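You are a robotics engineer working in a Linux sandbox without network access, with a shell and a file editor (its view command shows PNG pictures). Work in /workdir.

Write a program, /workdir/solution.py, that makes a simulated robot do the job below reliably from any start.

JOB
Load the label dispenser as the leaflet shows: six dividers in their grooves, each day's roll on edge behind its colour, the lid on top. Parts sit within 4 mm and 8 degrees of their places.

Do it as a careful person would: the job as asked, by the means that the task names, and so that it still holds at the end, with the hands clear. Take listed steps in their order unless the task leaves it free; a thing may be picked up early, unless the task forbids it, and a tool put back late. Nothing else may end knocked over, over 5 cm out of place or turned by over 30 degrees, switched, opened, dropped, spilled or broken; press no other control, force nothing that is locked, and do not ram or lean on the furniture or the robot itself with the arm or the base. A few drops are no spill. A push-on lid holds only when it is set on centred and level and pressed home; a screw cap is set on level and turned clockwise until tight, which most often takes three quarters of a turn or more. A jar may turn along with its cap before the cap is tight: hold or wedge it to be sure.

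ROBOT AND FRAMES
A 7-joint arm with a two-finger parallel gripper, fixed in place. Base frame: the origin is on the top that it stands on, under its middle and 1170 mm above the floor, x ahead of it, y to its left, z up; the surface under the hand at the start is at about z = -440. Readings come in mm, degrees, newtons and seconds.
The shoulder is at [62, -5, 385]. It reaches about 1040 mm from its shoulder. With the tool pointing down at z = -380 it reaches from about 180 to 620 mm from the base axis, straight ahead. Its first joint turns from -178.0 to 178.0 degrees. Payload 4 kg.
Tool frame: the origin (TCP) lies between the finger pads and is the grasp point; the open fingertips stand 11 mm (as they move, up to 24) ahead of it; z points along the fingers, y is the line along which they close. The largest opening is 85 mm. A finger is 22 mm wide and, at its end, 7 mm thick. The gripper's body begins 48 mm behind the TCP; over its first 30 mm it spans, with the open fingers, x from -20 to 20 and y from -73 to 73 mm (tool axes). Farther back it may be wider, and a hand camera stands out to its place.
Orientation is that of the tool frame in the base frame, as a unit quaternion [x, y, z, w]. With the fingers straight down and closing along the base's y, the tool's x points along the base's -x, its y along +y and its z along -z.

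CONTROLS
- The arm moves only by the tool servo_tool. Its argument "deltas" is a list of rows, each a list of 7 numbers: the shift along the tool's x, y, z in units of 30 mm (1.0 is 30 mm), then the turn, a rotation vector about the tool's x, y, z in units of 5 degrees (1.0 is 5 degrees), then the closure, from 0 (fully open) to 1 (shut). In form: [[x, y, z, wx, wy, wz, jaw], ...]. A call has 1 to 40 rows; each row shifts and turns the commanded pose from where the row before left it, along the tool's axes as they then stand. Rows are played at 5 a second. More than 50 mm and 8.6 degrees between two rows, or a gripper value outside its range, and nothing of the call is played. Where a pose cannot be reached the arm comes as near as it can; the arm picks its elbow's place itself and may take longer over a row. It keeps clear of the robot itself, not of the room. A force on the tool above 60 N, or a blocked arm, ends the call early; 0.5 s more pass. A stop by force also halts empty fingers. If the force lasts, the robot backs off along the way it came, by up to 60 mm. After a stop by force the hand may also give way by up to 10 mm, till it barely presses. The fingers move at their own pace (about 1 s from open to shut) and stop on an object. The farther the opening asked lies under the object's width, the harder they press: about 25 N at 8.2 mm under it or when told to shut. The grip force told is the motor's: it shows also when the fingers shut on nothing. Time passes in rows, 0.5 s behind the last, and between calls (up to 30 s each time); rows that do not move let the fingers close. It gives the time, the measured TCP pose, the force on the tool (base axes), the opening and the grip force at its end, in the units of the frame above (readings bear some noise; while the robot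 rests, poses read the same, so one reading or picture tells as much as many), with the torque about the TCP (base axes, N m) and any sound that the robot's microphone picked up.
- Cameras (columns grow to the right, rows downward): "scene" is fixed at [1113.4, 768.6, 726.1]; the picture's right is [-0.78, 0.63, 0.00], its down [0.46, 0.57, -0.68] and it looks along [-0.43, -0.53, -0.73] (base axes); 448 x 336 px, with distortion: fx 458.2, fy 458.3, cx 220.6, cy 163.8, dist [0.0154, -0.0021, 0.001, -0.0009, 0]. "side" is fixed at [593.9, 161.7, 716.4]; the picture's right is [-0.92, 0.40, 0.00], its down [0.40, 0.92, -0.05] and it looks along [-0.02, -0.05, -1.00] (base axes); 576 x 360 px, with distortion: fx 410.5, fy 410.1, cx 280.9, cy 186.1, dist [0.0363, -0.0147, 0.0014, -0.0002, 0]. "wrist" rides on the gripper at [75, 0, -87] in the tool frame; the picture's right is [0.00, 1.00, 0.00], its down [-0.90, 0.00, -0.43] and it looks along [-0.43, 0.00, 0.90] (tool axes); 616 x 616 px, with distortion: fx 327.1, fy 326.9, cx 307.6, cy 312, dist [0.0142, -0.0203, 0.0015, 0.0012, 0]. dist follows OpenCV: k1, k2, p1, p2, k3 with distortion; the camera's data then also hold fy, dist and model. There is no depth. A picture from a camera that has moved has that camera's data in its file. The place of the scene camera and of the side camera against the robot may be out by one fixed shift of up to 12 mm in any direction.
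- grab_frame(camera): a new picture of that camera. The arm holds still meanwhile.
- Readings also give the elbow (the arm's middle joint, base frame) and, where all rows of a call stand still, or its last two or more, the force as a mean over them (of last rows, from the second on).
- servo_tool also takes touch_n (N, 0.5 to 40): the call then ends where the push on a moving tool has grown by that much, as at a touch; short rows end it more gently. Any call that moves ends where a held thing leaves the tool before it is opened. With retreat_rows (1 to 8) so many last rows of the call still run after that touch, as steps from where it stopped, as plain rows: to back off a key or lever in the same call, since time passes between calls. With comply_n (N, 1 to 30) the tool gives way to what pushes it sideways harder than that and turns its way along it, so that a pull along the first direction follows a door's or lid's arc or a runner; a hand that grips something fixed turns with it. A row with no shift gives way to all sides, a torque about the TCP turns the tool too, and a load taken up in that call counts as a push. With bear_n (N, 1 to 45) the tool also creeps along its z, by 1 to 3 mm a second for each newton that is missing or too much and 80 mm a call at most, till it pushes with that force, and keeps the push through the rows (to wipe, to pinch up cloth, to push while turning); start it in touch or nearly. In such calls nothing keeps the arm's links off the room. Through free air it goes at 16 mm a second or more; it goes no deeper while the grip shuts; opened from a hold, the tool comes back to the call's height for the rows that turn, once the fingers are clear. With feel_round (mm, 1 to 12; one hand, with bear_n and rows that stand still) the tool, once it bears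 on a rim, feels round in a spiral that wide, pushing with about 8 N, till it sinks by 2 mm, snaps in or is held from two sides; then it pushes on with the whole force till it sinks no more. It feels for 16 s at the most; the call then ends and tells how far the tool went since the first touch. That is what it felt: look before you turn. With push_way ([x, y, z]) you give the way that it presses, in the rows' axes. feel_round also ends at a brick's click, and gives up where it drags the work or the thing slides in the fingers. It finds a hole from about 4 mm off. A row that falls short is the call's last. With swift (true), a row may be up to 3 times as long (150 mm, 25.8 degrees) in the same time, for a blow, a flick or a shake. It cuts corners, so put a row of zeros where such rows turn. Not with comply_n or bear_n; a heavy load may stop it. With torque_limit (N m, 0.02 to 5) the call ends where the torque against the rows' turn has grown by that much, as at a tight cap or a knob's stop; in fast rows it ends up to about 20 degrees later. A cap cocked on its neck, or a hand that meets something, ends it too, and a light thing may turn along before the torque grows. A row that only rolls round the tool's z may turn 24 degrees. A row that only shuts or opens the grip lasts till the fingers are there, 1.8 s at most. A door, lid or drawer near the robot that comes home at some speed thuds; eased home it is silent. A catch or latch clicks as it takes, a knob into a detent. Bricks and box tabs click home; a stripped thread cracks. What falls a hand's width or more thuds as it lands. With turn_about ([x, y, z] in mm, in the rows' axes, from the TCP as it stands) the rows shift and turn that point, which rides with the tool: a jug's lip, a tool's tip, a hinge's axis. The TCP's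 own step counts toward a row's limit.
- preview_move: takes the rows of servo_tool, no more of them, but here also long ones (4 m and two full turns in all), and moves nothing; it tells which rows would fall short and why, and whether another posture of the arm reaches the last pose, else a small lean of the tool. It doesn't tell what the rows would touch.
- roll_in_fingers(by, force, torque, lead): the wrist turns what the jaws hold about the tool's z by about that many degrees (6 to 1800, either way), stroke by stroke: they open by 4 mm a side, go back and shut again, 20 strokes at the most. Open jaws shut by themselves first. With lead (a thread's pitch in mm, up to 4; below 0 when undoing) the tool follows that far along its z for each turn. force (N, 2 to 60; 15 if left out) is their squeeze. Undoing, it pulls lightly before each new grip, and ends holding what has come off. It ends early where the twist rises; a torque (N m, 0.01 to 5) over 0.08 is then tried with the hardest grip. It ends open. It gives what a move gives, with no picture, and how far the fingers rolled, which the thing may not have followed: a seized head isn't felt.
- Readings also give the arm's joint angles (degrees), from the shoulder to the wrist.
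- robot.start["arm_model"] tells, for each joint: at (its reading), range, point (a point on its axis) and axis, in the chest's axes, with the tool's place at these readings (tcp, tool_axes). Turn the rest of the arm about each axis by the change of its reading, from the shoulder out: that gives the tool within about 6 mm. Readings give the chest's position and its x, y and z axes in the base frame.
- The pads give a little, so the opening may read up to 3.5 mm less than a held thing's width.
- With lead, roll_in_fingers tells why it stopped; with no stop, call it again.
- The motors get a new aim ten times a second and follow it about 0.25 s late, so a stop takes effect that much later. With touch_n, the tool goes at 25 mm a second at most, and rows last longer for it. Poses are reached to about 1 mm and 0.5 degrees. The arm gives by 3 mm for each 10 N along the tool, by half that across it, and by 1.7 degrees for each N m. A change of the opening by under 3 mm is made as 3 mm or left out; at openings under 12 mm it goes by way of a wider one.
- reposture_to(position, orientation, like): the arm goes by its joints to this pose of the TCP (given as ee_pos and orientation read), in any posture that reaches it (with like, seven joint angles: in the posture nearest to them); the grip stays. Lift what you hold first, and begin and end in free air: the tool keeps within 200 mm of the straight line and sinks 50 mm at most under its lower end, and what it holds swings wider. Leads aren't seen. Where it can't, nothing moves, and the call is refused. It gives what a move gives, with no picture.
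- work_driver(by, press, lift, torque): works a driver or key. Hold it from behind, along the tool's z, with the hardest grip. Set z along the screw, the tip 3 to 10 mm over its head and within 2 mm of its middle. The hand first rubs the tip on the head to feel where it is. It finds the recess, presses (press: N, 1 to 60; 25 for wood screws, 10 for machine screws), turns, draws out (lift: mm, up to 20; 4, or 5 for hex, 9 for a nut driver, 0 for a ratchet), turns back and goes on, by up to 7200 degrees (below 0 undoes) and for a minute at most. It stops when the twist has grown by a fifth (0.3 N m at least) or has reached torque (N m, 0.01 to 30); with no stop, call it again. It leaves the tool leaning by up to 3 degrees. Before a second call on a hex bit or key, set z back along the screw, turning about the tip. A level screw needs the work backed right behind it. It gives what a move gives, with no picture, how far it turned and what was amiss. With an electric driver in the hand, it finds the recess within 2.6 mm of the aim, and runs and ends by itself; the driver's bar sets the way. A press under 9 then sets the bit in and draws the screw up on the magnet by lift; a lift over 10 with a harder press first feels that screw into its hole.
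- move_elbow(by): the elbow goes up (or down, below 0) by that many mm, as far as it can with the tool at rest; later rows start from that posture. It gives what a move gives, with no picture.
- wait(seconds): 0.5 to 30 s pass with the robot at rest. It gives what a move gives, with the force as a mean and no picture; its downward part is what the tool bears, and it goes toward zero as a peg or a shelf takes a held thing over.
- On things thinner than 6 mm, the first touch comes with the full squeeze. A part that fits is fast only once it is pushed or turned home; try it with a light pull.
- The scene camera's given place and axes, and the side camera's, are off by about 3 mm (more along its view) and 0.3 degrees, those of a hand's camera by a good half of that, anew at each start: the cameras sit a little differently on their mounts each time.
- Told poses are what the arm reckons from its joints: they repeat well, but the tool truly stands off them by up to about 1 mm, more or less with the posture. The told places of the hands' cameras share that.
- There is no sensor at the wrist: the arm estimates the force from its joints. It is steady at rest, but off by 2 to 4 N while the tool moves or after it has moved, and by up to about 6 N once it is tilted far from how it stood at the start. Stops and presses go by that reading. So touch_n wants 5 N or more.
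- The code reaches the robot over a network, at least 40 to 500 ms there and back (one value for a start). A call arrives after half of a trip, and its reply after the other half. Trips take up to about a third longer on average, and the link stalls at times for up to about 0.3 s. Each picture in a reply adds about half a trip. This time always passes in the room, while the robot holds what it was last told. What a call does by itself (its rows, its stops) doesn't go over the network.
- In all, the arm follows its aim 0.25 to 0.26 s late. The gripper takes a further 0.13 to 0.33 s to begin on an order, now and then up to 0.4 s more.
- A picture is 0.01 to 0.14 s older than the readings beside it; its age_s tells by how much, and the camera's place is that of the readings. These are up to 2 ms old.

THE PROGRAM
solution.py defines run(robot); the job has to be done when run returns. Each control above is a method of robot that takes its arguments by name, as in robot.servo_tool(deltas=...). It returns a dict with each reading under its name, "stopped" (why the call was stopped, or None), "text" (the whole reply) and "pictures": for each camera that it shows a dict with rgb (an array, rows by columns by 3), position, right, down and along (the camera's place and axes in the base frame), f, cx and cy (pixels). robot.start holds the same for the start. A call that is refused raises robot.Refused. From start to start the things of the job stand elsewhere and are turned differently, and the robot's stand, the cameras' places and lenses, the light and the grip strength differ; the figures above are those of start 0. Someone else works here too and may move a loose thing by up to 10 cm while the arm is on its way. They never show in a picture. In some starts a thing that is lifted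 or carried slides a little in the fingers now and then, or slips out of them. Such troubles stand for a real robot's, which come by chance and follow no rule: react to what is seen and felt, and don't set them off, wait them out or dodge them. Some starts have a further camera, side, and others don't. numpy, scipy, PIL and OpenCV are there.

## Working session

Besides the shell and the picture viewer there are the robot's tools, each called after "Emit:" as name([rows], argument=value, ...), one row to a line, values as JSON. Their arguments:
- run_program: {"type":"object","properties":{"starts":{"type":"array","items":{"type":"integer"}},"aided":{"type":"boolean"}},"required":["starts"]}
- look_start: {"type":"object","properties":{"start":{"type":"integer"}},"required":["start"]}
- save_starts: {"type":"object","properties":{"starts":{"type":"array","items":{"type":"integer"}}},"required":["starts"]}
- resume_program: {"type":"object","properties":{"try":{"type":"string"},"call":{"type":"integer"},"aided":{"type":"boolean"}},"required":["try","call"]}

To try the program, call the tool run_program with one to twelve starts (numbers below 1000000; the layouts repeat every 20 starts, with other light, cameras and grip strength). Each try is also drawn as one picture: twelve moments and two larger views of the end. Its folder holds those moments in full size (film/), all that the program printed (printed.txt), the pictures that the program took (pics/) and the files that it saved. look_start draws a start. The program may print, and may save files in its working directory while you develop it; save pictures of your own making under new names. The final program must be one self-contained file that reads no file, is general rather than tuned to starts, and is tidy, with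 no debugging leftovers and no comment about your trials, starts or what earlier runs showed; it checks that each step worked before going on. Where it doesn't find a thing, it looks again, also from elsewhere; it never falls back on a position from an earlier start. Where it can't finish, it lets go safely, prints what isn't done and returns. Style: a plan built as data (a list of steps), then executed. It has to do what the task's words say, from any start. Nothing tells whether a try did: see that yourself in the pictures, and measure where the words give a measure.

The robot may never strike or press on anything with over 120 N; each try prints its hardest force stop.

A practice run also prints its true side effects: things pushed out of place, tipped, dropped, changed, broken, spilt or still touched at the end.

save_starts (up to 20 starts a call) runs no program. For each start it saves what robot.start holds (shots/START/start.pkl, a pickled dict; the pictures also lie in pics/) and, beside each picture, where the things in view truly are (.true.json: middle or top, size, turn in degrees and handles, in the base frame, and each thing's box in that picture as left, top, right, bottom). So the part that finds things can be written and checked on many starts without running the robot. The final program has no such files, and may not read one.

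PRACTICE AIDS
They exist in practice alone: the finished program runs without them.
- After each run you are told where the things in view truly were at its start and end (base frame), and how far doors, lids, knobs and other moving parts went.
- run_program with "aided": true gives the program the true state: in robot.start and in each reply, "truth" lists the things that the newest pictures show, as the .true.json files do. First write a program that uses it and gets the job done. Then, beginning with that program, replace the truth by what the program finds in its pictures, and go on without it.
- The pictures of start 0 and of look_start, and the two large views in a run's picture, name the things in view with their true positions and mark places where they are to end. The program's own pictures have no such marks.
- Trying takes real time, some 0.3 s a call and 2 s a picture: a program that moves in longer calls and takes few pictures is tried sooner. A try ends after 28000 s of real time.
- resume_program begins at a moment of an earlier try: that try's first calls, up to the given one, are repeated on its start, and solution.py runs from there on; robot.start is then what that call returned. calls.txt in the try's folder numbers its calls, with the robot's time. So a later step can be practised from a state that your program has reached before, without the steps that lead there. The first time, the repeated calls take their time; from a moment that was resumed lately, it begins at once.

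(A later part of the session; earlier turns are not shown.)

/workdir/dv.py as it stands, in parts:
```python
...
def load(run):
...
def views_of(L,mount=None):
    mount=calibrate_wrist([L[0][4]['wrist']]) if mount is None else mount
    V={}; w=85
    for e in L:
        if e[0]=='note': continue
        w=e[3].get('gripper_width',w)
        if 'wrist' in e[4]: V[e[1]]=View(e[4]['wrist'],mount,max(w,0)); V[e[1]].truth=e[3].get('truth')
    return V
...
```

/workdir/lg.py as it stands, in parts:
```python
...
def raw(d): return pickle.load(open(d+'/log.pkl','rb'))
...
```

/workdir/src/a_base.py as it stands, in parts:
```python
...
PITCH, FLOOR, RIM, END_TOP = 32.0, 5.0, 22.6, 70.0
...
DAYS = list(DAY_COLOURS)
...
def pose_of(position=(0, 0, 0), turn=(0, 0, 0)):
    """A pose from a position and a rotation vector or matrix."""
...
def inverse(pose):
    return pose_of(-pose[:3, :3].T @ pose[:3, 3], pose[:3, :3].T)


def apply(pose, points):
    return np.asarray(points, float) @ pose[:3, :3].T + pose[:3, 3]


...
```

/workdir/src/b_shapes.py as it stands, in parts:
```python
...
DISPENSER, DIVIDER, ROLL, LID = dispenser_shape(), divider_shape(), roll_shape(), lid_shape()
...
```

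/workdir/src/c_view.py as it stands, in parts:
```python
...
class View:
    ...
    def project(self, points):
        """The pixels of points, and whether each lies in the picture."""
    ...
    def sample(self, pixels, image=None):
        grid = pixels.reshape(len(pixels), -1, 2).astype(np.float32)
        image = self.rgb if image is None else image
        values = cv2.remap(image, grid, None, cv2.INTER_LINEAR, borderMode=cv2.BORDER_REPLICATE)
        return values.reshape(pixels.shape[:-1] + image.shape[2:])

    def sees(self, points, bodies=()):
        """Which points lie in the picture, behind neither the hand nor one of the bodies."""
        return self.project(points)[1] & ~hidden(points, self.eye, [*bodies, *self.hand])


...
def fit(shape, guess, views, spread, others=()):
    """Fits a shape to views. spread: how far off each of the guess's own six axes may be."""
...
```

```bash
cd /workdir && sed -n '/^def backed_off/,$p' src/f_grips.py; grep -n "reachable\|spare\|\.stretch\|\.pitch(" src/*.py | grep -v "def "
```

```text
def backed_off(part, grip):
    """The tool's pose from which it goes straight at a part."""
    points = apply(inverse(grip.take), part.shape.points)
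    nearest = points[np.abs(points[:, :2]).max(1) < 40, 2].min()
    return part.pose @ grip.take @ pose_of((nearest - fingertip(grip.width) - 24) * Z)


def cheapest(options, count=None):
    """The first few (cost, ...) options that are possible at all, in the order of their cost."""
    possible = (option for option in options if option[0] < np.inf)
    return sorted(itertools.islice(possible, count), key=lambda option: option[0])


@dataclass(eq=False)
class Stations:
    """Poses, all the same way up, in which a part may be put down to be gripped anew.

    drop: how far it may drop into them. onward: for each, the cost of loading the part from there.
    """
    poses: np.ndarray
    costs: np.ndarray
    drop: float = 0.0
    raised: bool = False
    upright: bool = False

    def __post_init__(self):
        self.onward = np.full(len(self.poses), np.inf)


class Planner:
    """Chooses grips that the arm can reach and, for a part that has gone astray, that the hand has room for."""

    def __init__(self, arm, bench, part, goal):
        self.arm, self.bench, self.part, self.goal, self.kind = arm, bench, part, goal, KINDS[part.shape]
        self.others = [thing for thing in bench.known if thing is not part]
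        self.inner = min(off_axis(apply(thing.pose, thing.shape.points)).min() for thing in self.others)

    @functools.lru_cache
    def terrains(self, with_others):
        """What surely stands on the table, and what may."""
        return self.bench.floor.terrain(1.6, self.others if with_others else []), self.bench.floor.terrain(5)

    def strain(self, tools, grip, wary=True):
        """The costs of many poses of the tool, by their lean, their twist and what may stand under the hand.

        If wary, it keeps a margin from the things known and from the end of the arm's reach.
        """
        lean, twist, wrists = lean_angle(tools), np.abs(self.arm.twist(tools)), wrist_of(tools)
        beyond = np.abs(self.bench.beyond_sector(wrists))
        possible = (lean < MOST_LEAN) & (self.arm.spare(tools) > (9 if wary else 5))
        possible &= (beyond < 8) & (off_axis(wrists) > self.inner - 130)
        for bump in self.arm.bumps:
            possible &= np.linalg.norm(wrists - bump, axis=1) > 70
        costs = np.where(possible, lean / 3 + np.maximum(0, twist - 120) / 4 + 5 * beyond, np.inf)
        if possible.any():
            points = apply_each(tools[possible], hand_corners(grip.opening, grip.width))
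            sure, feared = self.bench.floor.headroom(points, np.array(self.terrains(wary)))
            unwound = np.abs(self.arm.postures(tools[possible])[:, 4]) < 125
            costs[possible] += np.where(unwound & (sure > 0), np.maximum(0, -feared) / 3, np.inf)
        return costs

    def gap(self, tool, opening, closing_to):
        """How near the hand comes to the table and to the other things."""
        return nearness(hand_shape(opening, closing_to), tool, self.others, self.bench.table)[1].min()

    def exact_strain(self, tool, grip):
        """The cost of one pose of the tool, with the things round it taken as they are shaped."""
        cost = self.strain(tool[None], grip, False)[0]
        for opening in (grip.width, grip.opening):
            gap = self.gap(tool, opening, grip.width) if cost < np.inf else 0
            cost += 2 * max(0, 4 - gap) + 25 * max(0, -0.5 - gap) if gap > -2 else np.inf
        return cost

    def missed(self, tool):
        """The cost of trying again what has not worked before."""
        return 25 * sum(np.hypot(*apart(tool, earlier)) < 25 for _, earlier in self.part.misses)

    def risk(self, grip, pose):
        """The cost of gripping the part at a pose."""
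        tool, hand = pose @ grip.take, hand_shape(grip.opening, grip.opening)
        cost = self.exact_strain(tool, grip) + self.missed(tool)
        part = replace(self.part, pose=pose)
        fits = cost < np.inf and nearness(hand, tool, [part], -np.inf)[1].min() > -0.5
        return cost if fits and self.arm.spare(backed_off(part, grip)) > 0 else np.inf

    def loading_grip(self):
        """A grip with which the part can go straight to its place, or None."""
        pose, grips = self.part.pose, [grip for grip in self.kind.grips if self.part.astray or not grip.shifts]
        tools = np.array([[pose @ grip.take, self.goal @ grip.hold] for grip in grips])
        spare, twist = self.arm.spare(tools), np.abs(self.arm.twist(tools)).max(1)
        costs = [grip.cost for grip in grips] + 12 * np.maximum(0, 10 - spare).sum(1)
        costs += twist / 10 + np.maximum(0, twist - 120)
        options = cheapest(zip(np.where(spare.min(1) > 0, costs, np.inf), grips))
        if self.part.astray:
            options = cheapest(((cost + 2 * self.risk(grip, pose), grip) for cost, grip in options), 60)
        return options[0][1] if options else None

    def resting_poses(self):
        """Yields each way of putting the part down on the plane z = 0, and how far it may drop into that."""
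        for turn, drop in self.kind.rests:
            yield shifted(turn, -apply(turn, self.part.shape.points)[:, 2].min() * Z), drop

    def table_stations(self):
        """Yields the stations on bare spots of the table."""
        floor = self.bench.floor
        room = floor.room(self.others)
        spots = floor.grid[::3, ::3][room[::3, ::3] > 18]
        spots = spots[(self.bench.beyond_sector(spots) == 0) & (off_axis(spots) > self.inner - 20)
                      & (np.linalg.norm(spots - self.arm.shoulder, axis=1) < FARTHEST + WRIST_LENGTH + 20)]
        places = [pose_of(spot, yaw * Z) for spot in spots[::len(spots) // 120 + 1] for yaw in range(0, 360, 15)]
        for rest, drop in self.resting_poses():
            poses = np.reshape(places, (-1, 4, 4)) @ rest
            margin = room[floor.cells(apply_each(poses, self.part.shape.points[::6]))].min(1)
            yield Stations(poses[margin > 8], np.maximum(0, 30 - margin[margin > 8]), drop, upright=rest[2, 2] > 0.9)

    def raised_stations(self):
        """Yields the stations of a divider across the tops of two standing ones. Up there the hand can lean farther."""
        rows = [[thing.pose for thing in holder.contents if thing.shape is DIVIDER]
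                for holder in (self.bench.rack, self.bench.dispenser)]
        tops = [shifted(one, (other[:3, 3] - one[:3, 3]) / 2 + DIVIDER_HEIGHT / 2 * Z)
                for row in rows for one, other in itertools.combinations(row, 2) if apart(one, other)[0] < 40]
        for rest, drop in self.resting_poses() if tops and self.part.shape is DIVIDER else ():
            foot = apply(rest, DIVIDER.points)
            foot = foot[foot[:, 2] < 0.5]
            yaws = [yaw for yaw in range(0, 360, 30)
                    if min((foot @ level(-yaw)).max(), (foot @ level(180 - yaw)).max()) > 20.5]
            poses = np.array([top @ pose_of(turn=yaw * Z) @ rest for top in tops for yaw in yaws])
            yield Stations(poses, np.full(len(poses), 10.0 if drop else 20.0), raised=True, upright=rest[2, 2] > 0.9)

    def station_costs(self, groups, grip):
        """Yields for a grip: stations, which of them suit it, their costs, and whether it can take the part there."""
        for stations in groups:
            tools, low = stations.poses @ grip.hold, 0
            if len(tools) == 0 or lean_angle(tools[0]) > MOST_LEAN:
                continue
            if stations.raised:
                costs = self.strain(tools, grip, False) + np.where(self.arm.spare(tools) > 9, 0, np.inf)
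                for k in np.flatnonzero(costs < np.inf):
                    costs[k] = self.exact_strain(tools[k], grip)
            else:
                low = self.bench.table - 0.5 - apply(tools[0], hand_corners(grip.width, grip.width))[:, 2].min()
                costs = self.strain(tools, grip) if low < stations.drop else np.inf
            suited = np.flatnonzero(costs < np.inf)
            if len(suited):
                yield stations, suited, (costs + stations.costs)[suited], low <= 0

    def links(self):
        """For each of the other grips, the best stations to go to: (cost of all the rest of the way, station).

        Works backwards: the way on from a station is a loading grip, or a transfer and the way on from there.
        """
        groups = [*self.table_stations(), *self.raised_stations()]
        for grip, stations in itertools.product(self.kind.grips[::7], groups):
            if stations.upright and self.arm.spare(self.goal @ grip.hold) > 9:
                costs = grip.cost / 3 + self.strain(stations.poses @ grip.take, grip)
                stations.onward = np.minimum(stations.onward, costs)
        links = [(grip, list(self.station_costs(groups, grip))) for grip in self.kind.other_grips]
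        for grip, ends in 3 * links:
            best = min(((stations.onward[suited] + costs).min() for stations, suited, costs, _ in ends), default=np.inf)
            for stations, suited, costs, _ in (end for end in ends if end[3]):
                stations.onward[suited] = np.minimum(stations.onward[suited], TRANSFER_COST + grip.cost + costs + best)
        return [(grip, cheapest((stations.onward[suited[k]] + costs[k], stations.poses[suited[k]])
                                for stations, suited, costs, _ in ends
                                for k in np.argsort(stations.onward[suited] + costs)[:40:10]))
                for grip, ends in links]

    def ways_from(self, pose):
        """(cost, grip, station) for each way of bringing the part from a pose to a better one, the cheapest first."""
        options = []
        for grip, ways in self.links:
            take = pose @ grip.take
            if ways and lean_angle(take) < MOST_LEAN:
                take = self.arm.reachable(take, fingertip(grip.width)) if grip.give > 1 else take
                taken = replace(grip, take=inverse(pose) @ take)
                askew = apart(taken.take, grip.take)[1]
                cost = grip.cost + 2 * askew + self.risk(taken, pose) if askew <= grip.give + 0.1 else np.inf
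                options += [(cost + more, taken, station) for more, station in ways[:3]]
        return cheapest(options)

    def transfer(self):
        """For a part that cannot be loaded as it lies: a grip and a station to bring it to, or None."""
        ways = self.ways_from(self.part.pose)
        note("transfer", self.part.name, ways[0][0], 0, ways[0][1].width, self.part.pose @ ways[0][1].take, ways[0][2], ways[0][2] @ ways[0][1].hold) if ways else None
        return ways[0][1:] if ways else None

    def can_slide(self, shift):
        """Whether nothing stands in the way of the part."""
        shape, floor = self.part.shape, self.bench.floor
        shares = np.linspace(0, 1, 2 + int(np.linalg.norm(shift) / 3))
        poses = [shifted(self.part.pose, share * shift + 2 * Z) for share in shares]
        return floor.depth[floor.cells(apply(poses[-1], shape.points))].max() == 0 and all(
            nearness(shape, pose, self.others, -np.inf)[1].min() > -1 for pose in poses[2:])

    def drag(self):
        """For a part that cannot be gripped as it lies: where shut fingers press on it, and how far they drag it."""
        part, presses, options = self.part, [], []
        points = apply(part.pose, part.shape.points * (1, 0.75, 0.75))
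        points = points[~hidden(points + Z, part.position + 900 * Z, [(part.pose, part.shape.solids)])]
        for point, heading in itertools.product(points[::len(points) // 12 + 1], range(0, 360, 45)):
            tool = self.arm.reachable(pinch(point + 2 * Z, heading, 0 * X, 0), fingertip(0))
            on_part = inverse(part.pose) @ tool
            press = Grip(on_part, on_part, 0, 0, (point[2] - points[:, 2].min()) / 2)
            presses.append((press.cost + self.exact_strain(tool, press) + self.missed(tool), press))
        for shift in (length * level(way) for length in (18, 40, 80, 150) for way in range(0, 360, 20)):
            pose = shifted(part.pose, shift)
            onward = cheapest(((cost + self.exact_strain(pose @ press.take, press), press)
                               for cost, press in cheapest(presses)), 3)
            if onward and self.can_slide(shift):
                merely_nearer = 600 + np.linalg.norm(pose[:3, 3] - self.arm.shoulder)
                then = min([merely_nearer] + [way[0] for way in self.ways_from(pose)])
                options.append((onward[0][0] + then + np.linalg.norm(shift) / 4, onward[0][1], shift))
        if not options:
            raise Trouble(f"the hand cannot get at the {part.name}")
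        note("drag", cheapest(options)[0][0], part.pose @ cheapest(options)[0][1].take, cheapest(options)[0][2])
        return cheapest(options)[0][1:]
src/d_arm.py:78:        reach, pitch = wrist_of(poses) - self.shoulder, self.pitch(poses)
src/d_arm.py:89:        """How many mm, roughly, the wrist has to spare at a pose; below 0 if it is out of reach."""
src/d_arm.py:90:        return np.minimum.reduce([10 - np.abs(self.stretch(pose)), 6 * (self.most_pitch - self.pitch(pose)),
src/d_arm.py:97:            stretch = self.stretch(pose)
src/d_arm.py:108:        return self.reachable(tool_pose(position, bearing(position - self.shoulder) + twist))
src/d_arm.py:122:        return [self.reachable(tool_pose(origin + s * run, heading_of(start) + s * turn, lean_of(start) + s * tilt))
src/e_bench.py:57:        return self.arm.reachable(shifted(pose, (self.table + height - pose[2, 3]) * Z))
src/e_bench.py:86:        pose = min((arm.reachable(tool_pose(eye, h) @ pose_of(-arm.mount[:3, 3])) for h in headings), key=cost)
src/e_bench.py:89:            pose = arm.reachable(shifted(pose, 15 * Z))
src/f_grips.py:165:        possible = (lean < MOST_LEAN) & (self.arm.spare(tools) > (9 if wary else 5))
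src/f_grips.py:199:        return cost if fits and self.arm.spare(backed_off(part, grip)) > 0 else np.inf
src/f_grips.py:205:        spare, twist = self.arm.spare(tools), np.abs(self.arm.twist(tools)).max(1)
src/f_grips.py:206:        costs = [grip.cost for grip in grips] + 12 * np.maximum(0, 10 - spare).sum(1)
src/f_grips.py:208:        options = cheapest(zip(np.where(spare.min(1) > 0, costs, np.inf), grips))
src/f_grips.py:252:                costs = self.strain(tools, grip, False) + np.where(self.arm.spare(tools) > 9, 0, np.inf)
src/f_grips.py:270:            if stations.upright and self.arm.spare(self.goal @ grip.hold) > 9:
src/f_grips.py:289:                take = self.arm.reachable(take, fingertip(grip.width)) if grip.give > 1 else take
src/f_grips.py:316:            tool = self.arm.reachable(pinch(point + 2 * Z, heading, 0 * X, 0), fingertip(0))
src/g_job.py:42:        arm.move(arm.reachable(shifted(backed_off(part, grip), 25 * aside)))
src/g_job.py:215:            bench.travel(arm.reachable(shifted(above, aside * bench.dispenser.pose[:3, 0])))
src/g_job.py:232:        if self.part is not None and self.arm.spare(bench.dispenser.pose @ place @ inverse(self.held)) < 0:
```

```bash
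cd /workdir && cat > rim.py <<'P'
from dv import *
import sys
from multiprocessing import Pool
RIMS=np.array([(x,y,RIM+.3) for x in np.arange(-108,109,4.) for y in (-40,40)])
def one(d):
    L=load(d); V=views_of(L); rows=[]; nd=0; nr=0; step=0
    for e in L:
        if e[0]!='note': continue
        a=e[2]
        if a[0]=='step':
            if 'divider' in a[1] and 'stand' in a[1]: nd=int(a[1].split()[2])-1
            if 'roll in' in a[1]: nd=6; nr=[k for k,dn in enumerate(DAYS) if dn in a[1]][0]
            if 'lid on' in a[1]: break
        if a[0]=='refine' and e[1] in V:
            step+=1
            if step%3: continue
            v=V[e[1]]; D=a[1][1]
            others=[(D@pose_of((PITCH*(k-2.5),0,35)),DIVIDER.solids) for k in range(nd)]+[(D@pose_of((PITCH*(k-3),0,32.5)),ROLL.solids) for k in range(nr)]
            r=[]
            for y in (0,-3,3):
                f=fit(DISPENSER,D@pose_of(y*Y),[v],(1,1,.3,.05,.05,.5),others)
                P=apply(f.pose,RIMS); ok=v.sees(P,[*others,(f.pose,DISPENSER.solids)])
                b=v.sample(v.project(P[ok])[0]).mean()/255 if ok.any() else 0
                r+= [(inverse(D)@f.pose)[1,3],f.merit,b]
            rows.append([e[1]]+r)
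    R=np.array(rows); out=f'{d} n={len(R)} bright {np.percentile(R[:,3],[0,50,100]).round(2)}\n'
    for w in (0,.3,.5):
        S=R[:,[2,5,8]]+w*R[:,[3,6,9]]; Yy=R[:,[1,4,7]]
        pick=Yy[np.arange(len(R)),S.argmax(1)]
        far=np.where(np.abs(Yy-pick[:,None])>1.5,S,0).max(1)
        out+=f'   w={w} moved {[(int(n),round(float(p),1)) for n,p in zip(R[:,0],pick) if abs(p)>1]} least margin {np.sort(S.max(1)-far)[:3].round(2)}\n'
    return out
if __name__=='__main__':
    with Pool(4) as p:
        for o in p.imap(one,sorted(glob.glob('runs/032*')+glob.glob('runs/027*116')+glob.glob('runs/031*109'))): print(o,end='')
P
nproc; time python rim.py; python - <<'P'
from lg import *
L=raw('runs/032_start132')
for e in L:
    if e[0] in('servo_tool','reposture_to') and 340<=e[1]<=356: print(e[1],e[0],e[3]['ee_pos'],e[3]['joint angles'])
P
```

```text
2
runs/027_start116 n=13 bright [0.45 0.82 0.94]
   w=0 moved [] least margin [0.13 0.14 0.14]
   w=0.3 moved [] least margin [0.23 0.29 0.3 ]
   w=0.5 moved [] least margin [0.28 0.38 0.39]
runs/031_start109 n=10 bright [0.61 0.76 0.89]
   w=0 moved [] least margin [0.07 0.08 0.1 ]
   w=0.3 moved [] least margin [0.23 0.25 0.26]
   w=0.5 moved [] least margin [0.31 0.33 0.36]
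runs/032_start118 n=30 bright [0.32 0.89 0.99]
   w=0 moved [] least margin [0.02 0.02 0.03]
   w=0.3 moved [(82, 3.3), (282, 2.8), (431, 3.5), (472, 3.3)] least margin [0.08 0.1  0.16]
   w=0.5 moved [(82, 3.3), (282, 2.8), (417, 1.2), (431, 3.5), (472, 3.3), (943, -1.4)] least margin [0.01 0.13 0.18]
runs/032_start122 n=18 bright [0.57 0.83 0.97]
   w=0 moved [] least margin [0.14 0.17 0.18]
   w=0.3 moved [] least margin [0.24 0.32 0.32]
   w=0.5 moved [] least margin [0.29 0.37 0.41]
runs/032_start129 n=17 bright [0.29 0.83 0.95]
   w=0 moved [] least margin [0.09 0.15 0.16]
   w=0.3 moved [] least margin [0.04 0.31 0.31]
   w=0.5 moved [] least margin [0.01 0.4  0.42]
runs/032_start132 n=4 bright [0.68 0.75 0.78]
   w=0 moved [] least margin [0.17 0.17 0.19]
   w=0.3 moved [] least margin [0.3  0.32 0.33]
   w=0.5 moved [] least margin [0.39 0.41 0.42]
runs/032_start134 n=17 bright [0.67 0.83 0.93]
   w=0 moved [] least margin [0.12 0.13 0.13]
   w=0.3 moved [] least margin [0.27 0.29 0.29]
   w=0.5 moved [] least margin [0.35 0.36 0.39]
runs/032_start135 n=18 bright [0.55 0.87 0.96]
   w=0 moved [] least margin [0.07 0.12 0.14]
   w=0.3 moved [] least margin [0.1  0.28 0.31]
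   w=0.5 moved [] least margin [0.12 0.39 0.41]
runs/032_start136 n=19 bright [0.39 0.82 0.92]
   w=0 moved [] least margin [0.08 0.13 0.13]
   w=0.3 moved [] least margin [0.06 0.29 0.3 ]
   w=0.5 moved [] least margin [0.05 0.35 0.38]
runs/032_start137 n=17 bright [0.72 0.89 0.95]
   w=0 moved [] least margin [0.13 0.13 0.14]
   w=0.3 moved [] least margin [0.28 0.32 0.33]
   w=0.5 moved [] least margin [0.38 0.42 0.42]
340 servo_tool [342.9, -467.7, 206.6] [-82.0, 54.8, -2.0, 75.3, -41.8, 74.0, 131.3]
341 reposture_to [342.8, -467.1, 205.1] [-58.9, 43.0, 0.1, 81.5, -0.1, 55.4, 46.2]
342 servo_tool [305.0, -437.1, 205.4] [-60.4, 38.1, 0.6, 91.5, -0.3, 50.5, 46.0]
343 reposture_to [304.7, -436.6, 205.1] [-46.4, 66.1, 2.5, 48.5, 21.4, 103.9, 31.2]
344 servo_tool [304.7, -436.7, 71.3] [-47.0, 78.4, 0.8, 46.2, 21.8, 94.9, 26.5]
346 servo_tool [307.4, -436.2, 45.0] [-46.2, 81.5, 1.2, 44.4, 22.1, 93.8, 26.2]
347 servo_tool [306.6, -436.8, 31.1] [-46.3, 83.1, 1.3, 43.2, 21.9, 93.4, 26.3]
348 servo_tool [306.6, -436.8, 31.1] [-46.3, 83.1, 1.3, 43.2, 21.9, 93.4, 26.2]
349 servo_tool [345.1, -446.1, 70.0] [-44.6, 85.1, 1.5, 29.9, 21.3, 104.4, 29.2]
350 servo_tool [345.0, -444.7, 277.4] [-38.0, 69.1, 30.1, 30.8, 3.0, 117.6, 45.0]
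351 servo_tool [345.7, -445.2, 317.6] [-35.2, 65.6, 40.5, 32.3, -3.2, 117.7, 48.8]
352 servo_tool [346.5, -445.5, 339.4] [-34.4, 63.4, 41.9, 32.9, -3.4, 117.5, 49.5]
353 servo_tool [346.7, -445.6, 353.3] [-34.0, 61.7, 41.9, 33.3, -2.6, 117.4, 49.6]
354 servo_tool [347.0, -445.4, 363.7] [-34.0, 60.8, 42.0, 32.9, -2.5, 117.8, 49.8]
355 servo_tool [346.0, -445.1, 369.6] [-33.8, 60.2, 42.2, 33.2, -2.1, 117.7, 49.7]
356 servo_tool [346.1, -445.0, 376.6] [-33.5, 59.3, 42.2, 33.6, -1.8, 117.4, 50.2]
real	0m34.652s
user	1m3.429s
sys	0m3.733s
```

```bash
cd /workdir; ls; ls src old; wc -l src/*.py; cat build.sh
```

```text
bf.py
bl.py
build.sh
cases.py
ck.py
dr.py
dv.py
ev.py
ev2.py
ev3.py
fing.py
fl.py
geo.py
geo2.py
jt.py
lay.py
lg.py
ln.py
m2.py
mask.py
mc.py
mg.py
mot.py
nm.py
old
pics
pl.py
pl2.py
po.py
q1.py
q10.py
q11.py
q12.py
q13.py
q14.py
q15.py
q2.py
q3.py
q4.py
q5.py
q6.py
q7.py
q8.py
q9.py
rc.py
reach.py
rim.py
runs
sd.py
shots
show.py
solution.py
src
st.py
start0
sub.py
sw.py
t1.py
t2.py
t3.py
t4.py
t5.py
t6.py
t7.py
t8.py
t9.py
tl.py
tools.py
v
old:
final_1.py
src1
src2
src3
src4
src5
src6
src7
src_final_1

src:
a_base.py
b_shapes.py
c_view.py
c_z_held.py
c_zz_find.py
c_zzz_fallen.py
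d_arm.py
e_bench.py
f_grips.py
g_job.py
z_dev.py
   101 src/a_base.py
   179 src/b_shapes.py
   200 src/c_view.py
    36 src/c_z_held.py
   146 src/c_zz_find.py
   222 src/c_zzz_fallen.py
   182 src/d_arm.py
   322 src/e_bench.py
   331 src/f_grips.py
   339 src/g_job.py
   116 src/z_dev.py
  2174 total
#!/bin/bash
# build.sh dev | final
cd /workdir
if [ "$1" = final ]; then python - <<'P'
import glob,re
t="\n\n".join(open(f).read().strip("\n")+"\n" for f in sorted(glob.glob('src/[a-y]_*.py')))
t="".join(l for l in t.splitlines(True) if not re.match(r'\s*note\(',l))
open('solution.py','w').write(t)
P
else python - <<'P'
import glob
open('solution.py','w').write("\n\n".join(open(f).read().strip("\n")+"\n" for f in sorted(glob.glob('src/[a-z]_*.py'))))
P
fi
python -c "import solution" && wc -l solution.py
```

```bash
cd /workdir; cat src/a_base.py src/b_shapes.py src/c_view.py
```

```text
"""Loads the day label dispenser: six dividers, seven rolls, the lid.

Lengths are in mm and angles in degrees. A pose is a 4 x 4 matrix. Every part is found by
matching a model of its edges to the pictures, and is looked at again before it is taken,
while it is held, and after it has been let go.
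"""
import contextlib
import copy
import functools
import itertools
from dataclasses import dataclass, field, replace

import cv2
import numpy as np
from scipy.ndimage import binary_opening, distance_transform_edt, maximum_filter
from scipy.optimize import linear_sum_assignment
from scipy.spatial.distance import cdist
from scipy.spatial.transform import Rotation

X, Y, Z = np.eye(3)

# The dispenser. Its x runs from Monday to Sunday, its y from the colour strip to the back.
PITCH, FLOOR, RIM, END_TOP = 32.0, 5.0, 22.6, 70.0
DIVIDER_WIDTH, DIVIDER_HEIGHT = 75.0, 60.0
ROLL_RADIUS, ROLL_WIDTH, CORE_RADIUS = 27.5, 25.0, 19.0
LID_SKIRT, LID_TOP, HANDLE_TOP = 10.0, 13.5, 36.0
PLATE = 6.0
DAY_COLOURS = {
    "Monday": (50, 115, 210), "Tuesday": (240, 215, 30), "Wednesday": (230, 55, 50),
    "Thursday": (150, 85, 45), "Friday": (65, 180, 85), "Saturday": (245, 145, 45),
    "Sunday": (45, 40, 40),
}
DAYS = list(DAY_COLOURS)


class Trouble(Exception):
    """A step went wrong in a way that another attempt may put right."""


# ---------------------------------------------------------------------------- poses

def unit(vector):
    return vector / np.linalg.norm(vector, axis=-1, keepdims=True)


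def wrap(angle, period=360.0):
    return (angle + period / 2) % period - period / 2


def bearing(vector):
    return np.degrees(np.arctan2(vector[..., 1], vector[..., 0]))


def off_axis(point):
    """How far a point is from the axis of the robot's base."""
    return np.hypot(point[..., 0], point[..., 1])


def level(yaw):
    return np.stack([np.cos(np.radians(yaw)), np.sin(np.radians(yaw)), np.zeros_like(yaw)], -1)


def pose_of(position=(0, 0, 0), turn=(0, 0, 0)):
    """A pose from a position and a rotation vector or matrix."""
    pose = np.eye(4)
    turn = np.asarray(turn, float)
    pose[:3, :3] = turn if turn.ndim == 2 else Rotation.from_rotvec(turn, degrees=True).as_matrix()
    pose[:3, 3] = position
    return pose


def turn_of(pose):
    return Rotation.from_matrix(pose[:3, :3]).as_rotvec(degrees=True)


def inverse(pose):
    return pose_of(-pose[:3, :3].T @ pose[:3, 3], pose[:3, :3].T)


def apply(pose, points):
    return np.asarray(points, float) @ pose[:3, :3].T + pose[:3, 3]


def apply_each(poses, points):
    return points @ poses[:, :3, :3].transpose(0, 2, 1) + poses[:, None, :3, 3]


def shifted(pose, by):
    return pose_of(by) @ pose


def turned(pose, turn, pivot):
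    return pose_of(pivot, turn) @ pose_of(-np.asarray(pivot)) @ pose


def apart(one, other):
    """The distance and the angle between two poses."""
    between = inverse(one) @ other
    return np.linalg.norm(between[:3, 3]), np.linalg.norm(turn_of(between))


# ---------------------------------------------------------------------------- models

@dataclass(eq=False)
class Shape:
    """Points on a thing's edges, and convex solids that hide what lies behind them.

    A point with a surface normal lies on a rounded side: it is an edge only on the outline.
    """
    points: np.ndarray
    tangents: np.ndarray
    weights: np.ndarray
    normals: np.ndarray
    solids: list

    def radius(self):
        return np.linalg.norm(self.points, axis=1).max()


def make_shape(edges, solids, spacing=3.0):
    """edges holds (start, end, weight) or (start, end, weight, surface normal)."""
    samples = []
    for start, end, weight, *normal in edges:
        start, run = np.asarray(start, float), np.subtract(end, start)
        count = max(1, round(np.linalg.norm(run) / spacing))
        samples += [(start + run * (k + 0.5) / count, unit(run), weight, normal[0] if normal else 0 * X)
                    for k in range(count)]
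    return Shape(*(np.array(column, float) for column in zip(*samples)), solids)


def block(corner, opposite, margin=0.3):
    return np.eye(3), np.minimum(corner, opposite) + margin, np.maximum(corner, opposite) - margin


def chain(points, weight=1.0):
    return [(a, b, weight) for a, b in zip(points, points[1:])]


def rectangle(x, y, half_x, half_y, z, weight=1.0):
    corners = [(-1, -1), (1, -1), (1, 1), (-1, 1), (-1, -1)]
    return chain([(x + i * half_x, y + j * half_y, z) for i, j in corners], weight)


def upright(angle):
    return np.roll(level(angle), 1)


def circle(x, radius, weight=1.0):
    return chain([x * X + radius * upright(a) for a in np.linspace(0, 360, 49)], weight)


def dispenser_shape():
    edges, solids = [], [block((-111, -41.5, 0), (111, 41.5, FLOOR))]
    for side in (-1, 1):
        edges += [((side * x, -40, END_TOP), (side * x, 40, END_TOP), 2) for x in (111, 113.6)]
        edges += [((-111, side * y, RIM), (111, side * y, RIM), 1) for y in (38.4, 41.5)]
        edges += [((side * 112.3, y, RIM), (side * 112.3, y, END_TOP), 0.5) for y in (-42, 42)]
        edges += [((side * 111, -30, FLOOR), (side * 111, 30, FLOOR), 0.5)]
        solids += [block((side * 111, -41.8, 0), (side * 113.6, 41.8, END_TOP)),
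                   block((-111, side * 38.4, 0), (111, side * 41.5, RIM))]
        for x in PITCH * np.arange(-3, 4):
            edges += [((x - 10, side * y, 8.2), (x + 10, side * y, 8.2), 0.5) for y in (15.1, 17.9)]
            edges += [((x + dx, side * 15.1, 8.2), (x + dx, side * 17.9, 8.2), 3) for dx in (-10.8, 10.8)]
        for x, dx in itertools.product(PITCH * np.arange(-2.5, 3), (-3.2, 3.2)):
            edges += [((x + dx, side * 32.8, RIM), (x + dx, side * 38.2, RIM), 1)]
    return make_shape(edges, solids)


def divider_corner(side, up):
    """The centre and the radius of one of a divider's corners."""
    radius = 8.0 if up > 0 else 0.5
    return np.array([0, side * (DIVIDER_WIDTH / 2 - radius), up * (DIVIDER_HEIGHT / 2 - radius)]), radius


def divider_shape():
    """Its x is its normal and its origin its middle."""
    outline, edges = [], []
    for quarter, corner in enumerate([(1, 1), (-1, 1), (-1, -1), (1, -1)]):
        centre, radius = divider_corner(*corner)
        outline += [centre + radius * upright(90 * quarter + a) for a in ((0, 30, 60, 90) if radius > 1 else (45,))]
        for normal in (upright(90 * quarter + a) for a in range(5, 90, 10)):
            edges.append((centre + radius * normal - X, centre + radius * normal + X, 8, normal))
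    edges += [edge for x in (-1.5, 1.5) for edge in chain([p + x * X for p in outline + outline[:1]])]
    normals = np.array([X, Y, Z, unit(Z + Y), unit(Z - Y)])
    extents = np.array([p + x * X for p in outline for x in (-1.5, 1.5)]) @ normals.T
    return make_shape(edges, [(normals, extents.min(0) + 0.25, extents.max(0) - 0.25)], 2.5)


def roll_shape():
    """Its x is its axis and its origin its middle."""
    edges = [(ROLL_RADIUS * n - 11 * X, ROLL_RADIUS * n + 11 * X, 1, n) for n in map(upright, range(0, 360, 10))]
    for side in (-1, 1):
        edges += circle(side * 12.5, ROLL_RADIUS, 0.6) + circle(side * 11.0, ROLL_RADIUS + 0.2)
        edges += circle(side * 12.9, CORE_RADIUS, 1.5)
    normals = np.array([X] + [upright(a) for a in range(0, 180, 15)])
    half = np.array([ROLL_WIDTH / 2 - 0.2] + [ROLL_RADIUS - 0.4] * 12)
    return make_shape(edges, [(normals, -half, half)], 4.0)


def lid_shape():
    """Its x is its length and its origin the middle of its lower rim."""
    edges = rectangle(0, 0, 118.3, 45.7, LID_TOP) + rectangle(0, 0, 118.5, 46, 0, 0.4)
    edges += rectangle(0, 0, 29.5, 6.2, HANDLE_TOP - 0.8) + rectangle(0, 0, 29.5, 7, LID_TOP + 1.2)
    return make_shape(edges, [block((-118.3, -45.7, 0), (118.3, 45.7, LID_TOP)),
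                              block((-29.5, -6.2, 0), (29.5, 6.2, HANDLE_TOP - 0.8))], 4.0)


def holder_shape(half_x, half_y, slots, ribs):
    """A plate with ribs (y, half length, half width, top) at each slot. Its origin lies under its middle."""
    edges = rectangle(0, 0, half_x, half_y, PLATE, 2)
    for slot, (y, half_length, half_width, top) in itertools.product(slots, ribs):
        edges += rectangle(slot[0, 3], slot[1, 3] + y, half_length, half_width, top, 0.5)
    return make_shape(edges, [block((-half_x, -half_y, 0), (half_x, half_y, PLATE))])


def joined(members):
    """One shape out of several (shape, pose) pairs."""
    columns, solids = [], []
    for shape, pose in members:
        turn = pose[:3, :3].T
        columns.append((apply(pose, shape.points), shape.tangents @ turn, shape.weights, shape.normals @ turn))
        for normals, low, high in shape.solids:
            normals = normals @ turn
            solids.append((normals, low + normals @ pose[:3, 3], high + normals @ pose[:3, 3]))
    return Shape(*map(np.concatenate, zip(*columns)), solids)


def fingertip(opening):
    """How far the fingertips stand ahead of the TCP."""
    return 24.2 - 57 * (1 - np.sqrt(1 - (opening / 114 - 0.087) ** 2))


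def hand_solids(opening):
    tip, gap = fingertip(opening), opening / 2
    solids = [block((-17, -42, -170), (17, 42, -49))]
    for side in (-1, 1):
        solids += [block((-12.3, side * (gap - 0.8), tip + 1.2), (12.3, side * (gap + 8.5), tip - 39)),
                   block((-10, side * gap, tip - 9), (10, side * (gap + 15), tip - 39)),
                   block((-21, side * (0.6 * gap + 2), tip - 50), (21, side * (gap + 22), -100)),
                   block((-20, side * (gap + 2), tip - 33), (20, side * (gap + 17), -100)),
                   block((-15, side * (gap + 2), tip - 41), (15, side * 85, -100))]
    return solids


@functools.lru_cache
def hand_shape(opening, closing_to):
    """The fingers on their way between two openings, the gripper, its camera and the wrist, as boxes."""
    tip, gap = fingertip(opening), opening / 2
    boxes = [((-20, -38, -48), (20, 38, -80)), ((-43, -43, -80), (43, 43, -135)), ((30, -48, -79), (100, 48, -125)),
             ((-50, -50, -135), (50, 50, -230)), ((-80, -80, -230), (80, 80, -380))]
    for side, (near, far) in itertools.product((-1, 1), [(0, 10), (10, 20), (20, 33), (33, 50), (50, 65), (65, 105)]):
        half, inner, outer = 11 if far <= 33 else 20, closing_to / 2 * (far <= 50), min(gap + 0.8 + 0.62 * far, 73)
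        boxes.append(((-half, side * inner, tip - near), (half, side * outer, tip - far)))
    edges = [(a, b, 1) for box in boxes for a, b in itertools.combinations(itertools.product(*zip(*box)), 2)
             if np.count_nonzero(np.subtract(a, b)) == 1]
    near_tips = make_shape([edge for edge in edges if edge[0][2] > tip - 32], [], 2.5)
    solids = [block(a, b - 8 * Z, 0) for a, b in boxes]
    rest = make_shape([edge for edge in edges if edge[0][2] <= tip - 32], solids, 14)
    return joined([(near_tips, np.eye(4)), (rest, np.eye(4))])


@functools.lru_cache
def hand_corners(opening, closing_to):
    """A few of the hand's points that stand for all of it, the outermost first."""
    points = hand_shape(opening, closing_to).points
    chosen, distance = [], np.linalg.norm(points, axis=1)
    weight = 1 / (45 + np.abs(points[:, 2]))
    for _ in range(160):
        chosen.append(points[np.argmax(distance * weight)])
        distance = np.minimum(distance, np.linalg.norm(points - chosen[-1], axis=1))
    return np.array(chosen)


DISPENSER, DIVIDER, ROLL, LID = dispenser_shape(), divider_shape(), roll_shape(), lid_shape()
RACK_SLOTS = [pose_of((33 * x, 0, PLATE + DIVIDER_HEIGHT / 2)) for x in np.arange(-2.5, 3)]
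TRAY_SLOTS = [pose_of((28 * x, 88 * y, PLATE + ROLL_RADIUS))
              for y in (-1, 0, 1) for x in range(abs(y) - 2, 3, 2)]
RACK = holder_shape(94.5, 45, RACK_SLOTS, [(0, 4, 22.5, 17)])
TRAY = holder_shape(75.5, 115.3, TRAY_SLOTS, [(y, 13.5, 1.5, 10) for y in (-16.5, 16.5)])
# ---------------------------------------------------------------------------- pictures

WRIST_MOUNT = pose_of((75, 0, -86.8), np.array([[0, -0.90259, -0.43051], [1, 0, 0], [0, -0.43051, 0.90259]]))


def hidden(points, eye, bodies):
    """Which points lie behind one of the (pose, solids) bodies."""
    behind = np.zeros(len(points), bool)
    for pose, solids in bodies:
        back = inverse(pose)
        local, local_eye = apply(back, points), apply(back, eye)
        for normals, low, high in solids:
            start = local @ normals.T
            run = normals @ local_eye - start + 1e-9
            a, b = (low - start) / run, (high - start) / run
            enter, leave = np.minimum(a, b).max(1), np.maximum(a, b).min(1)
            behind |= (enter < leave) & (leave > 0) & (enter < 1)
    return behind


class View:
    """A picture with its camera. A wrist view also knows where the hand is in it."""

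    def __init__(self, picture, mount=None, opening=85.0):
        axes = np.array([picture["right"], picture["down"], picture["along"]], float).T
        self.pose = pose_of(picture["position"], Rotation.from_matrix(axes).as_matrix())
        self.rgb = np.asarray(picture["rgb"], np.float32)[..., :3].copy()
        self.focal = np.array([picture["f"], picture.get("fy", picture["f"])], float)
        self.centre = np.array([picture["cx"], picture["cy"]], float)
        self.lens = np.array(picture.get("dist", np.zeros(5)), float)
        self.tool, self.hand = None, []
        if mount is not None:
            self.tool = self.pose @ inverse(WRIST_MOUNT)
            self.pose = self.tool @ mount
            self.hand = [(self.tool, hand_solids(opening))]

    @property
    def eye(self):
        return self.pose[:3, 3]

    def moved_to(self, tool, opening):
        """The same wrist camera with the tool at another pose, to tell what it would see from there."""
        view = copy.copy(self)
        view.pose, view.tool, view.hand = tool @ inverse(self.tool) @ self.pose, tool, [(tool, hand_solids(opening))]
        return view

    def project(self, points):
        """The pixels of points, and whether each lies in the picture."""
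        local = (points - self.eye) @ self.pose[:3, :3]
        depth = np.maximum(local[..., 2], 1.0)
        x, y = np.clip(local[..., 0] / depth, -1.4, 1.4), np.clip(local[..., 1] / depth, -1.4, 1.4)
        k1, k2, p1, p2, k3 = self.lens
        r2 = x * x + y * y
        gain = 1 + r2 * (k1 + r2 * (k2 + r2 * k3))
        pixels = np.stack([x * gain + 2 * p1 * x * y + p2 * (r2 + 2 * x * x),
                           y * gain + 2 * p2 * x * y + p1 * (r2 + 2 * y * y)], -1) * self.focal + self.centre
        inside = (pixels > 3) & (pixels < np.array(self.rgb.shape[1::-1]) - 4)
        return pixels, inside.all(-1) & (local[..., 2] > 20)

    def sample(self, pixels, image=None):
        grid = pixels.reshape(len(pixels), -1, 2).astype(np.float32)
        image = self.rgb if image is None else image
        values = cv2.remap(image, grid, None, cv2.INTER_LINEAR, borderMode=cv2.BORDER_REPLICATE)
        return values.reshape(pixels.shape[:-1] + image.shape[2:])

    def sees(self, points, bodies=()):
        """Which points lie in the picture, behind neither the hand nor one of the bodies."""
        return self.project(points)[1] & ~hidden(points, self.eye, [*bodies, *self.hand])


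# ---------------------------------------------------------------------------- fitting a model

STEP, FOUND = 0.5, 0.45


def contrast(one, other):
    return np.linalg.norm(one - other, axis=-1) / (40 + (one + other).mean(-1) / 2)


def edge_worth(strength):
    return strength ** 2 / (strength ** 2 + 0.12 ** 2)


def on_outline(shape, pose, view):
    """Which of a shape's points make an edge in a view: on a rounded side, only those seen grazing."""
    return np.abs((shape.normals * unit(apply(inverse(pose), view.eye) - shape.points)).sum(1)) < 0.088


@dataclass
class Fit:
    pose: np.ndarray
    support: float = 0.0
    count: int = 0

    @property
    def merit(self):
        """The share of the model's visible points that lie on edges, less if these are few."""
        return self.support * self.count / (self.count + 15)

    @property
    def evidence(self):
        """How many more of its points lie on edges than would by chance."""
        return (self.support - 0.4) * self.count


class EdgeScan:
    """How strong the picture's edges are along the normal through each visible model point."""

    def __init__(self, shape, pose, views, others, reach):
        points, tangents = apply(pose, shape.points), shape.tangents @ pose[:3, :3].T
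        self.offsets = np.arange(-reach, reach + STEP / 2, STEP)
        across = np.arange(-reach - STEP, reach + 1.5 * STEP, STEP)
        nudges = [apply(pose @ pose_of(0.1 * d[:3], 0.1 * d[3:]), shape.points) for d in np.eye(6)]
        strengths, slopes, weights = [np.zeros((0, len(self.offsets)))], [np.zeros((0, 6))], [np.zeros(0)]
        for view in views:
            pixels = view.project(points)[0]
            along = view.project(points + tangents)[0] - pixels
            length = np.linalg.norm(along, axis=1) + 1e-9
            keep = view.sees(points, [(pose, shape.solids), *others])
            keep &= length * np.linalg.norm(points - view.eye, axis=1) > 0.12 * view.focal[0]
            keep &= on_outline(shape, pose, view)
            if not keep.any():
                continue
            pixels, along = pixels[keep], along[keep] / length[keep, None]
            normal = along[:, ::-1] * (1, -1)
            grid = pixels[:, None] + across[:, None] * normal[:, None]
            profile = sum(view.sample(grid + t * along[:, None]) for t in (-1.5, -0.5, 0.5, 1.5)) / 4
            strengths.append(contrast(profile[:, 2:], profile[:, :-2]))
            slopes.append(np.stack([((view.project(n[keep])[0] - pixels) * normal).sum(1) / 0.1 for n in nudges], 1))
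            weights.append(shape.weights[keep])
        self.strength, self.slope, self.weight = map(np.concatenate, (strengths, slopes, weights))
        self.count = len(self.weight)

    def peaks(self):
        """The places of the strength's local maxima, and how much each counts (0 to 1)."""
        left, middle, right = self.strength[:, :-2], self.strength[:, 1:-1], self.strength[:, 2:]
        is_peak = (middle >= left) & (middle > right)
        place = self.offsets[1:-1] + STEP * is_peak * (right - left) / (2 * (2 * middle - left - right) + 1e-9)
        return place, is_peak * edge_worth(middle)

    def search(self, spread):
        """The change of pose, within about twice the spread, that puts most points on edges."""
        random = np.random.default_rng(0)
        stride = max(1, self.count // 350)
        slope, weight = self.slope[::stride], self.weight[::stride]
        worth = self.peaks()[1][::stride]
        rows = np.arange(len(slope))
        best = np.zeros((1, 6))
        for scale, width, keep in ((1.0, 2.5, 24), (0.35, 1.5, 10), (0.12, 0.9, 1)):
            near = np.exp(-0.5 * ((self.offsets[:, None] - self.offsets[1:-1]) / width) ** 2)
            score = np.pad((worth[:, None] * near).max(2), ((0, 0), (1, 1)))
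            trials = np.vstack([best, best[random.integers(len(best), size=2500)]
                                + scale * spread * random.standard_normal((2500, 6))])
            columns = np.rint((trials @ slope.T - self.offsets[0]) / STEP).astype(int) + 1
            total = score[rows, np.clip(columns, 0, score.shape[1] - 1)] @ weight / weight.sum()
            total -= 0.004 * ((trials / (spread + 1e-9)) ** 2).sum(1)
            best = trials[np.argsort(-total)[:keep]]
        return best[0]


def fit(shape, guess, views, spread, others=()):
    """Fits a shape to views. spread: how far off each of the guess's own six axes may be."""
    spread = np.asarray(spread, float)
    scan = EdgeScan(shape, guess, views, others, 2)
    if scan.count < 12:
        return Fit(guess)
    reach = np.clip(np.ceil(2.5 * np.percentile(np.linalg.norm(scan.slope * spread, axis=1), 80)), 4, 40)
    change = EdgeScan(shape, guess, views, others, reach).search(spread)
    stiffness = 1 / (spread + 1e-4) ** 2
    for width in (2.0, 1.3, 0.9, 0.7):
        scan = EdgeScan(shape, guess @ pose_of(change[:3], change[3:]), views, others, 5)
        if scan.count < 12:
            return Fit(guess)
        place, worth = scan.peaks()
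        step = np.zeros(6)
        for _ in range(5):
            miss = place - (scan.slope @ step)[:, None]
            vote = worth * np.exp(-0.5 * (miss / width) ** 2)
            share = vote / (vote.sum(1, keepdims=True) + 0.15) * scan.weight[:, None] * 0.3
            normal = scan.slope.T @ (scan.slope * share.sum(1, keepdims=True)) + np.diag(stiffness)
            step += np.linalg.solve(normal, scan.slope.T @ (share * miss).sum(1) - stiffness * (change + step))
        change = change + step
    on_edge = (worth * (np.abs(miss) < 1.1)).max(1)
    return Fit(guess @ pose_of(change[:3], change[3:]), on_edge @ scan.weight / scan.weight.sum(), scan.count)


def calibrate_wrist(pictures):
    """Where the wrist camera truly sits on the tool, from the outline of the open hand."""
    outline = [((11, 43, 8.05), (11, 48.4, 8.05), 2), ((-11, 42.7, 6), (-11, 42.7, -24), 1),
               ((6, 42.5, 11), (-5.4, 42.5, 11), 1), ((11, 48.7, 7), (11, 48.7, 1), 1),
               ((15, 32, -45.15), (15, 17.5, -62.4), 0.3), ((15, 7.4, -50.75), (15, 13.8, -50.75), 1),
               ((15, 0.4, -52.5), (15, 6.7, -50.85), 1), ((15, 14.15, -51), (15, 14.15, -52.8), 1)]
    to_camera = inverse(WRIST_MOUNT)
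    shape = make_shape([(*apply(to_camera, np.multiply((a, b), (1, side, 1))), weight)
                        for a, b, weight in outline for side in (-1, 1)], [], 1.0)
    views = [View({**picture, "position": np.zeros(3), "right": X, "down": Y, "along": Z}) for picture in pictures]
    found = fit(shape, np.eye(4), views, (1.3, 1.3, 1.3, 0.12, 0.12, 0.12))
    return WRIST_MOUNT @ inverse(found.pose) if found.support > 0.4 else WRIST_MOUNT
```

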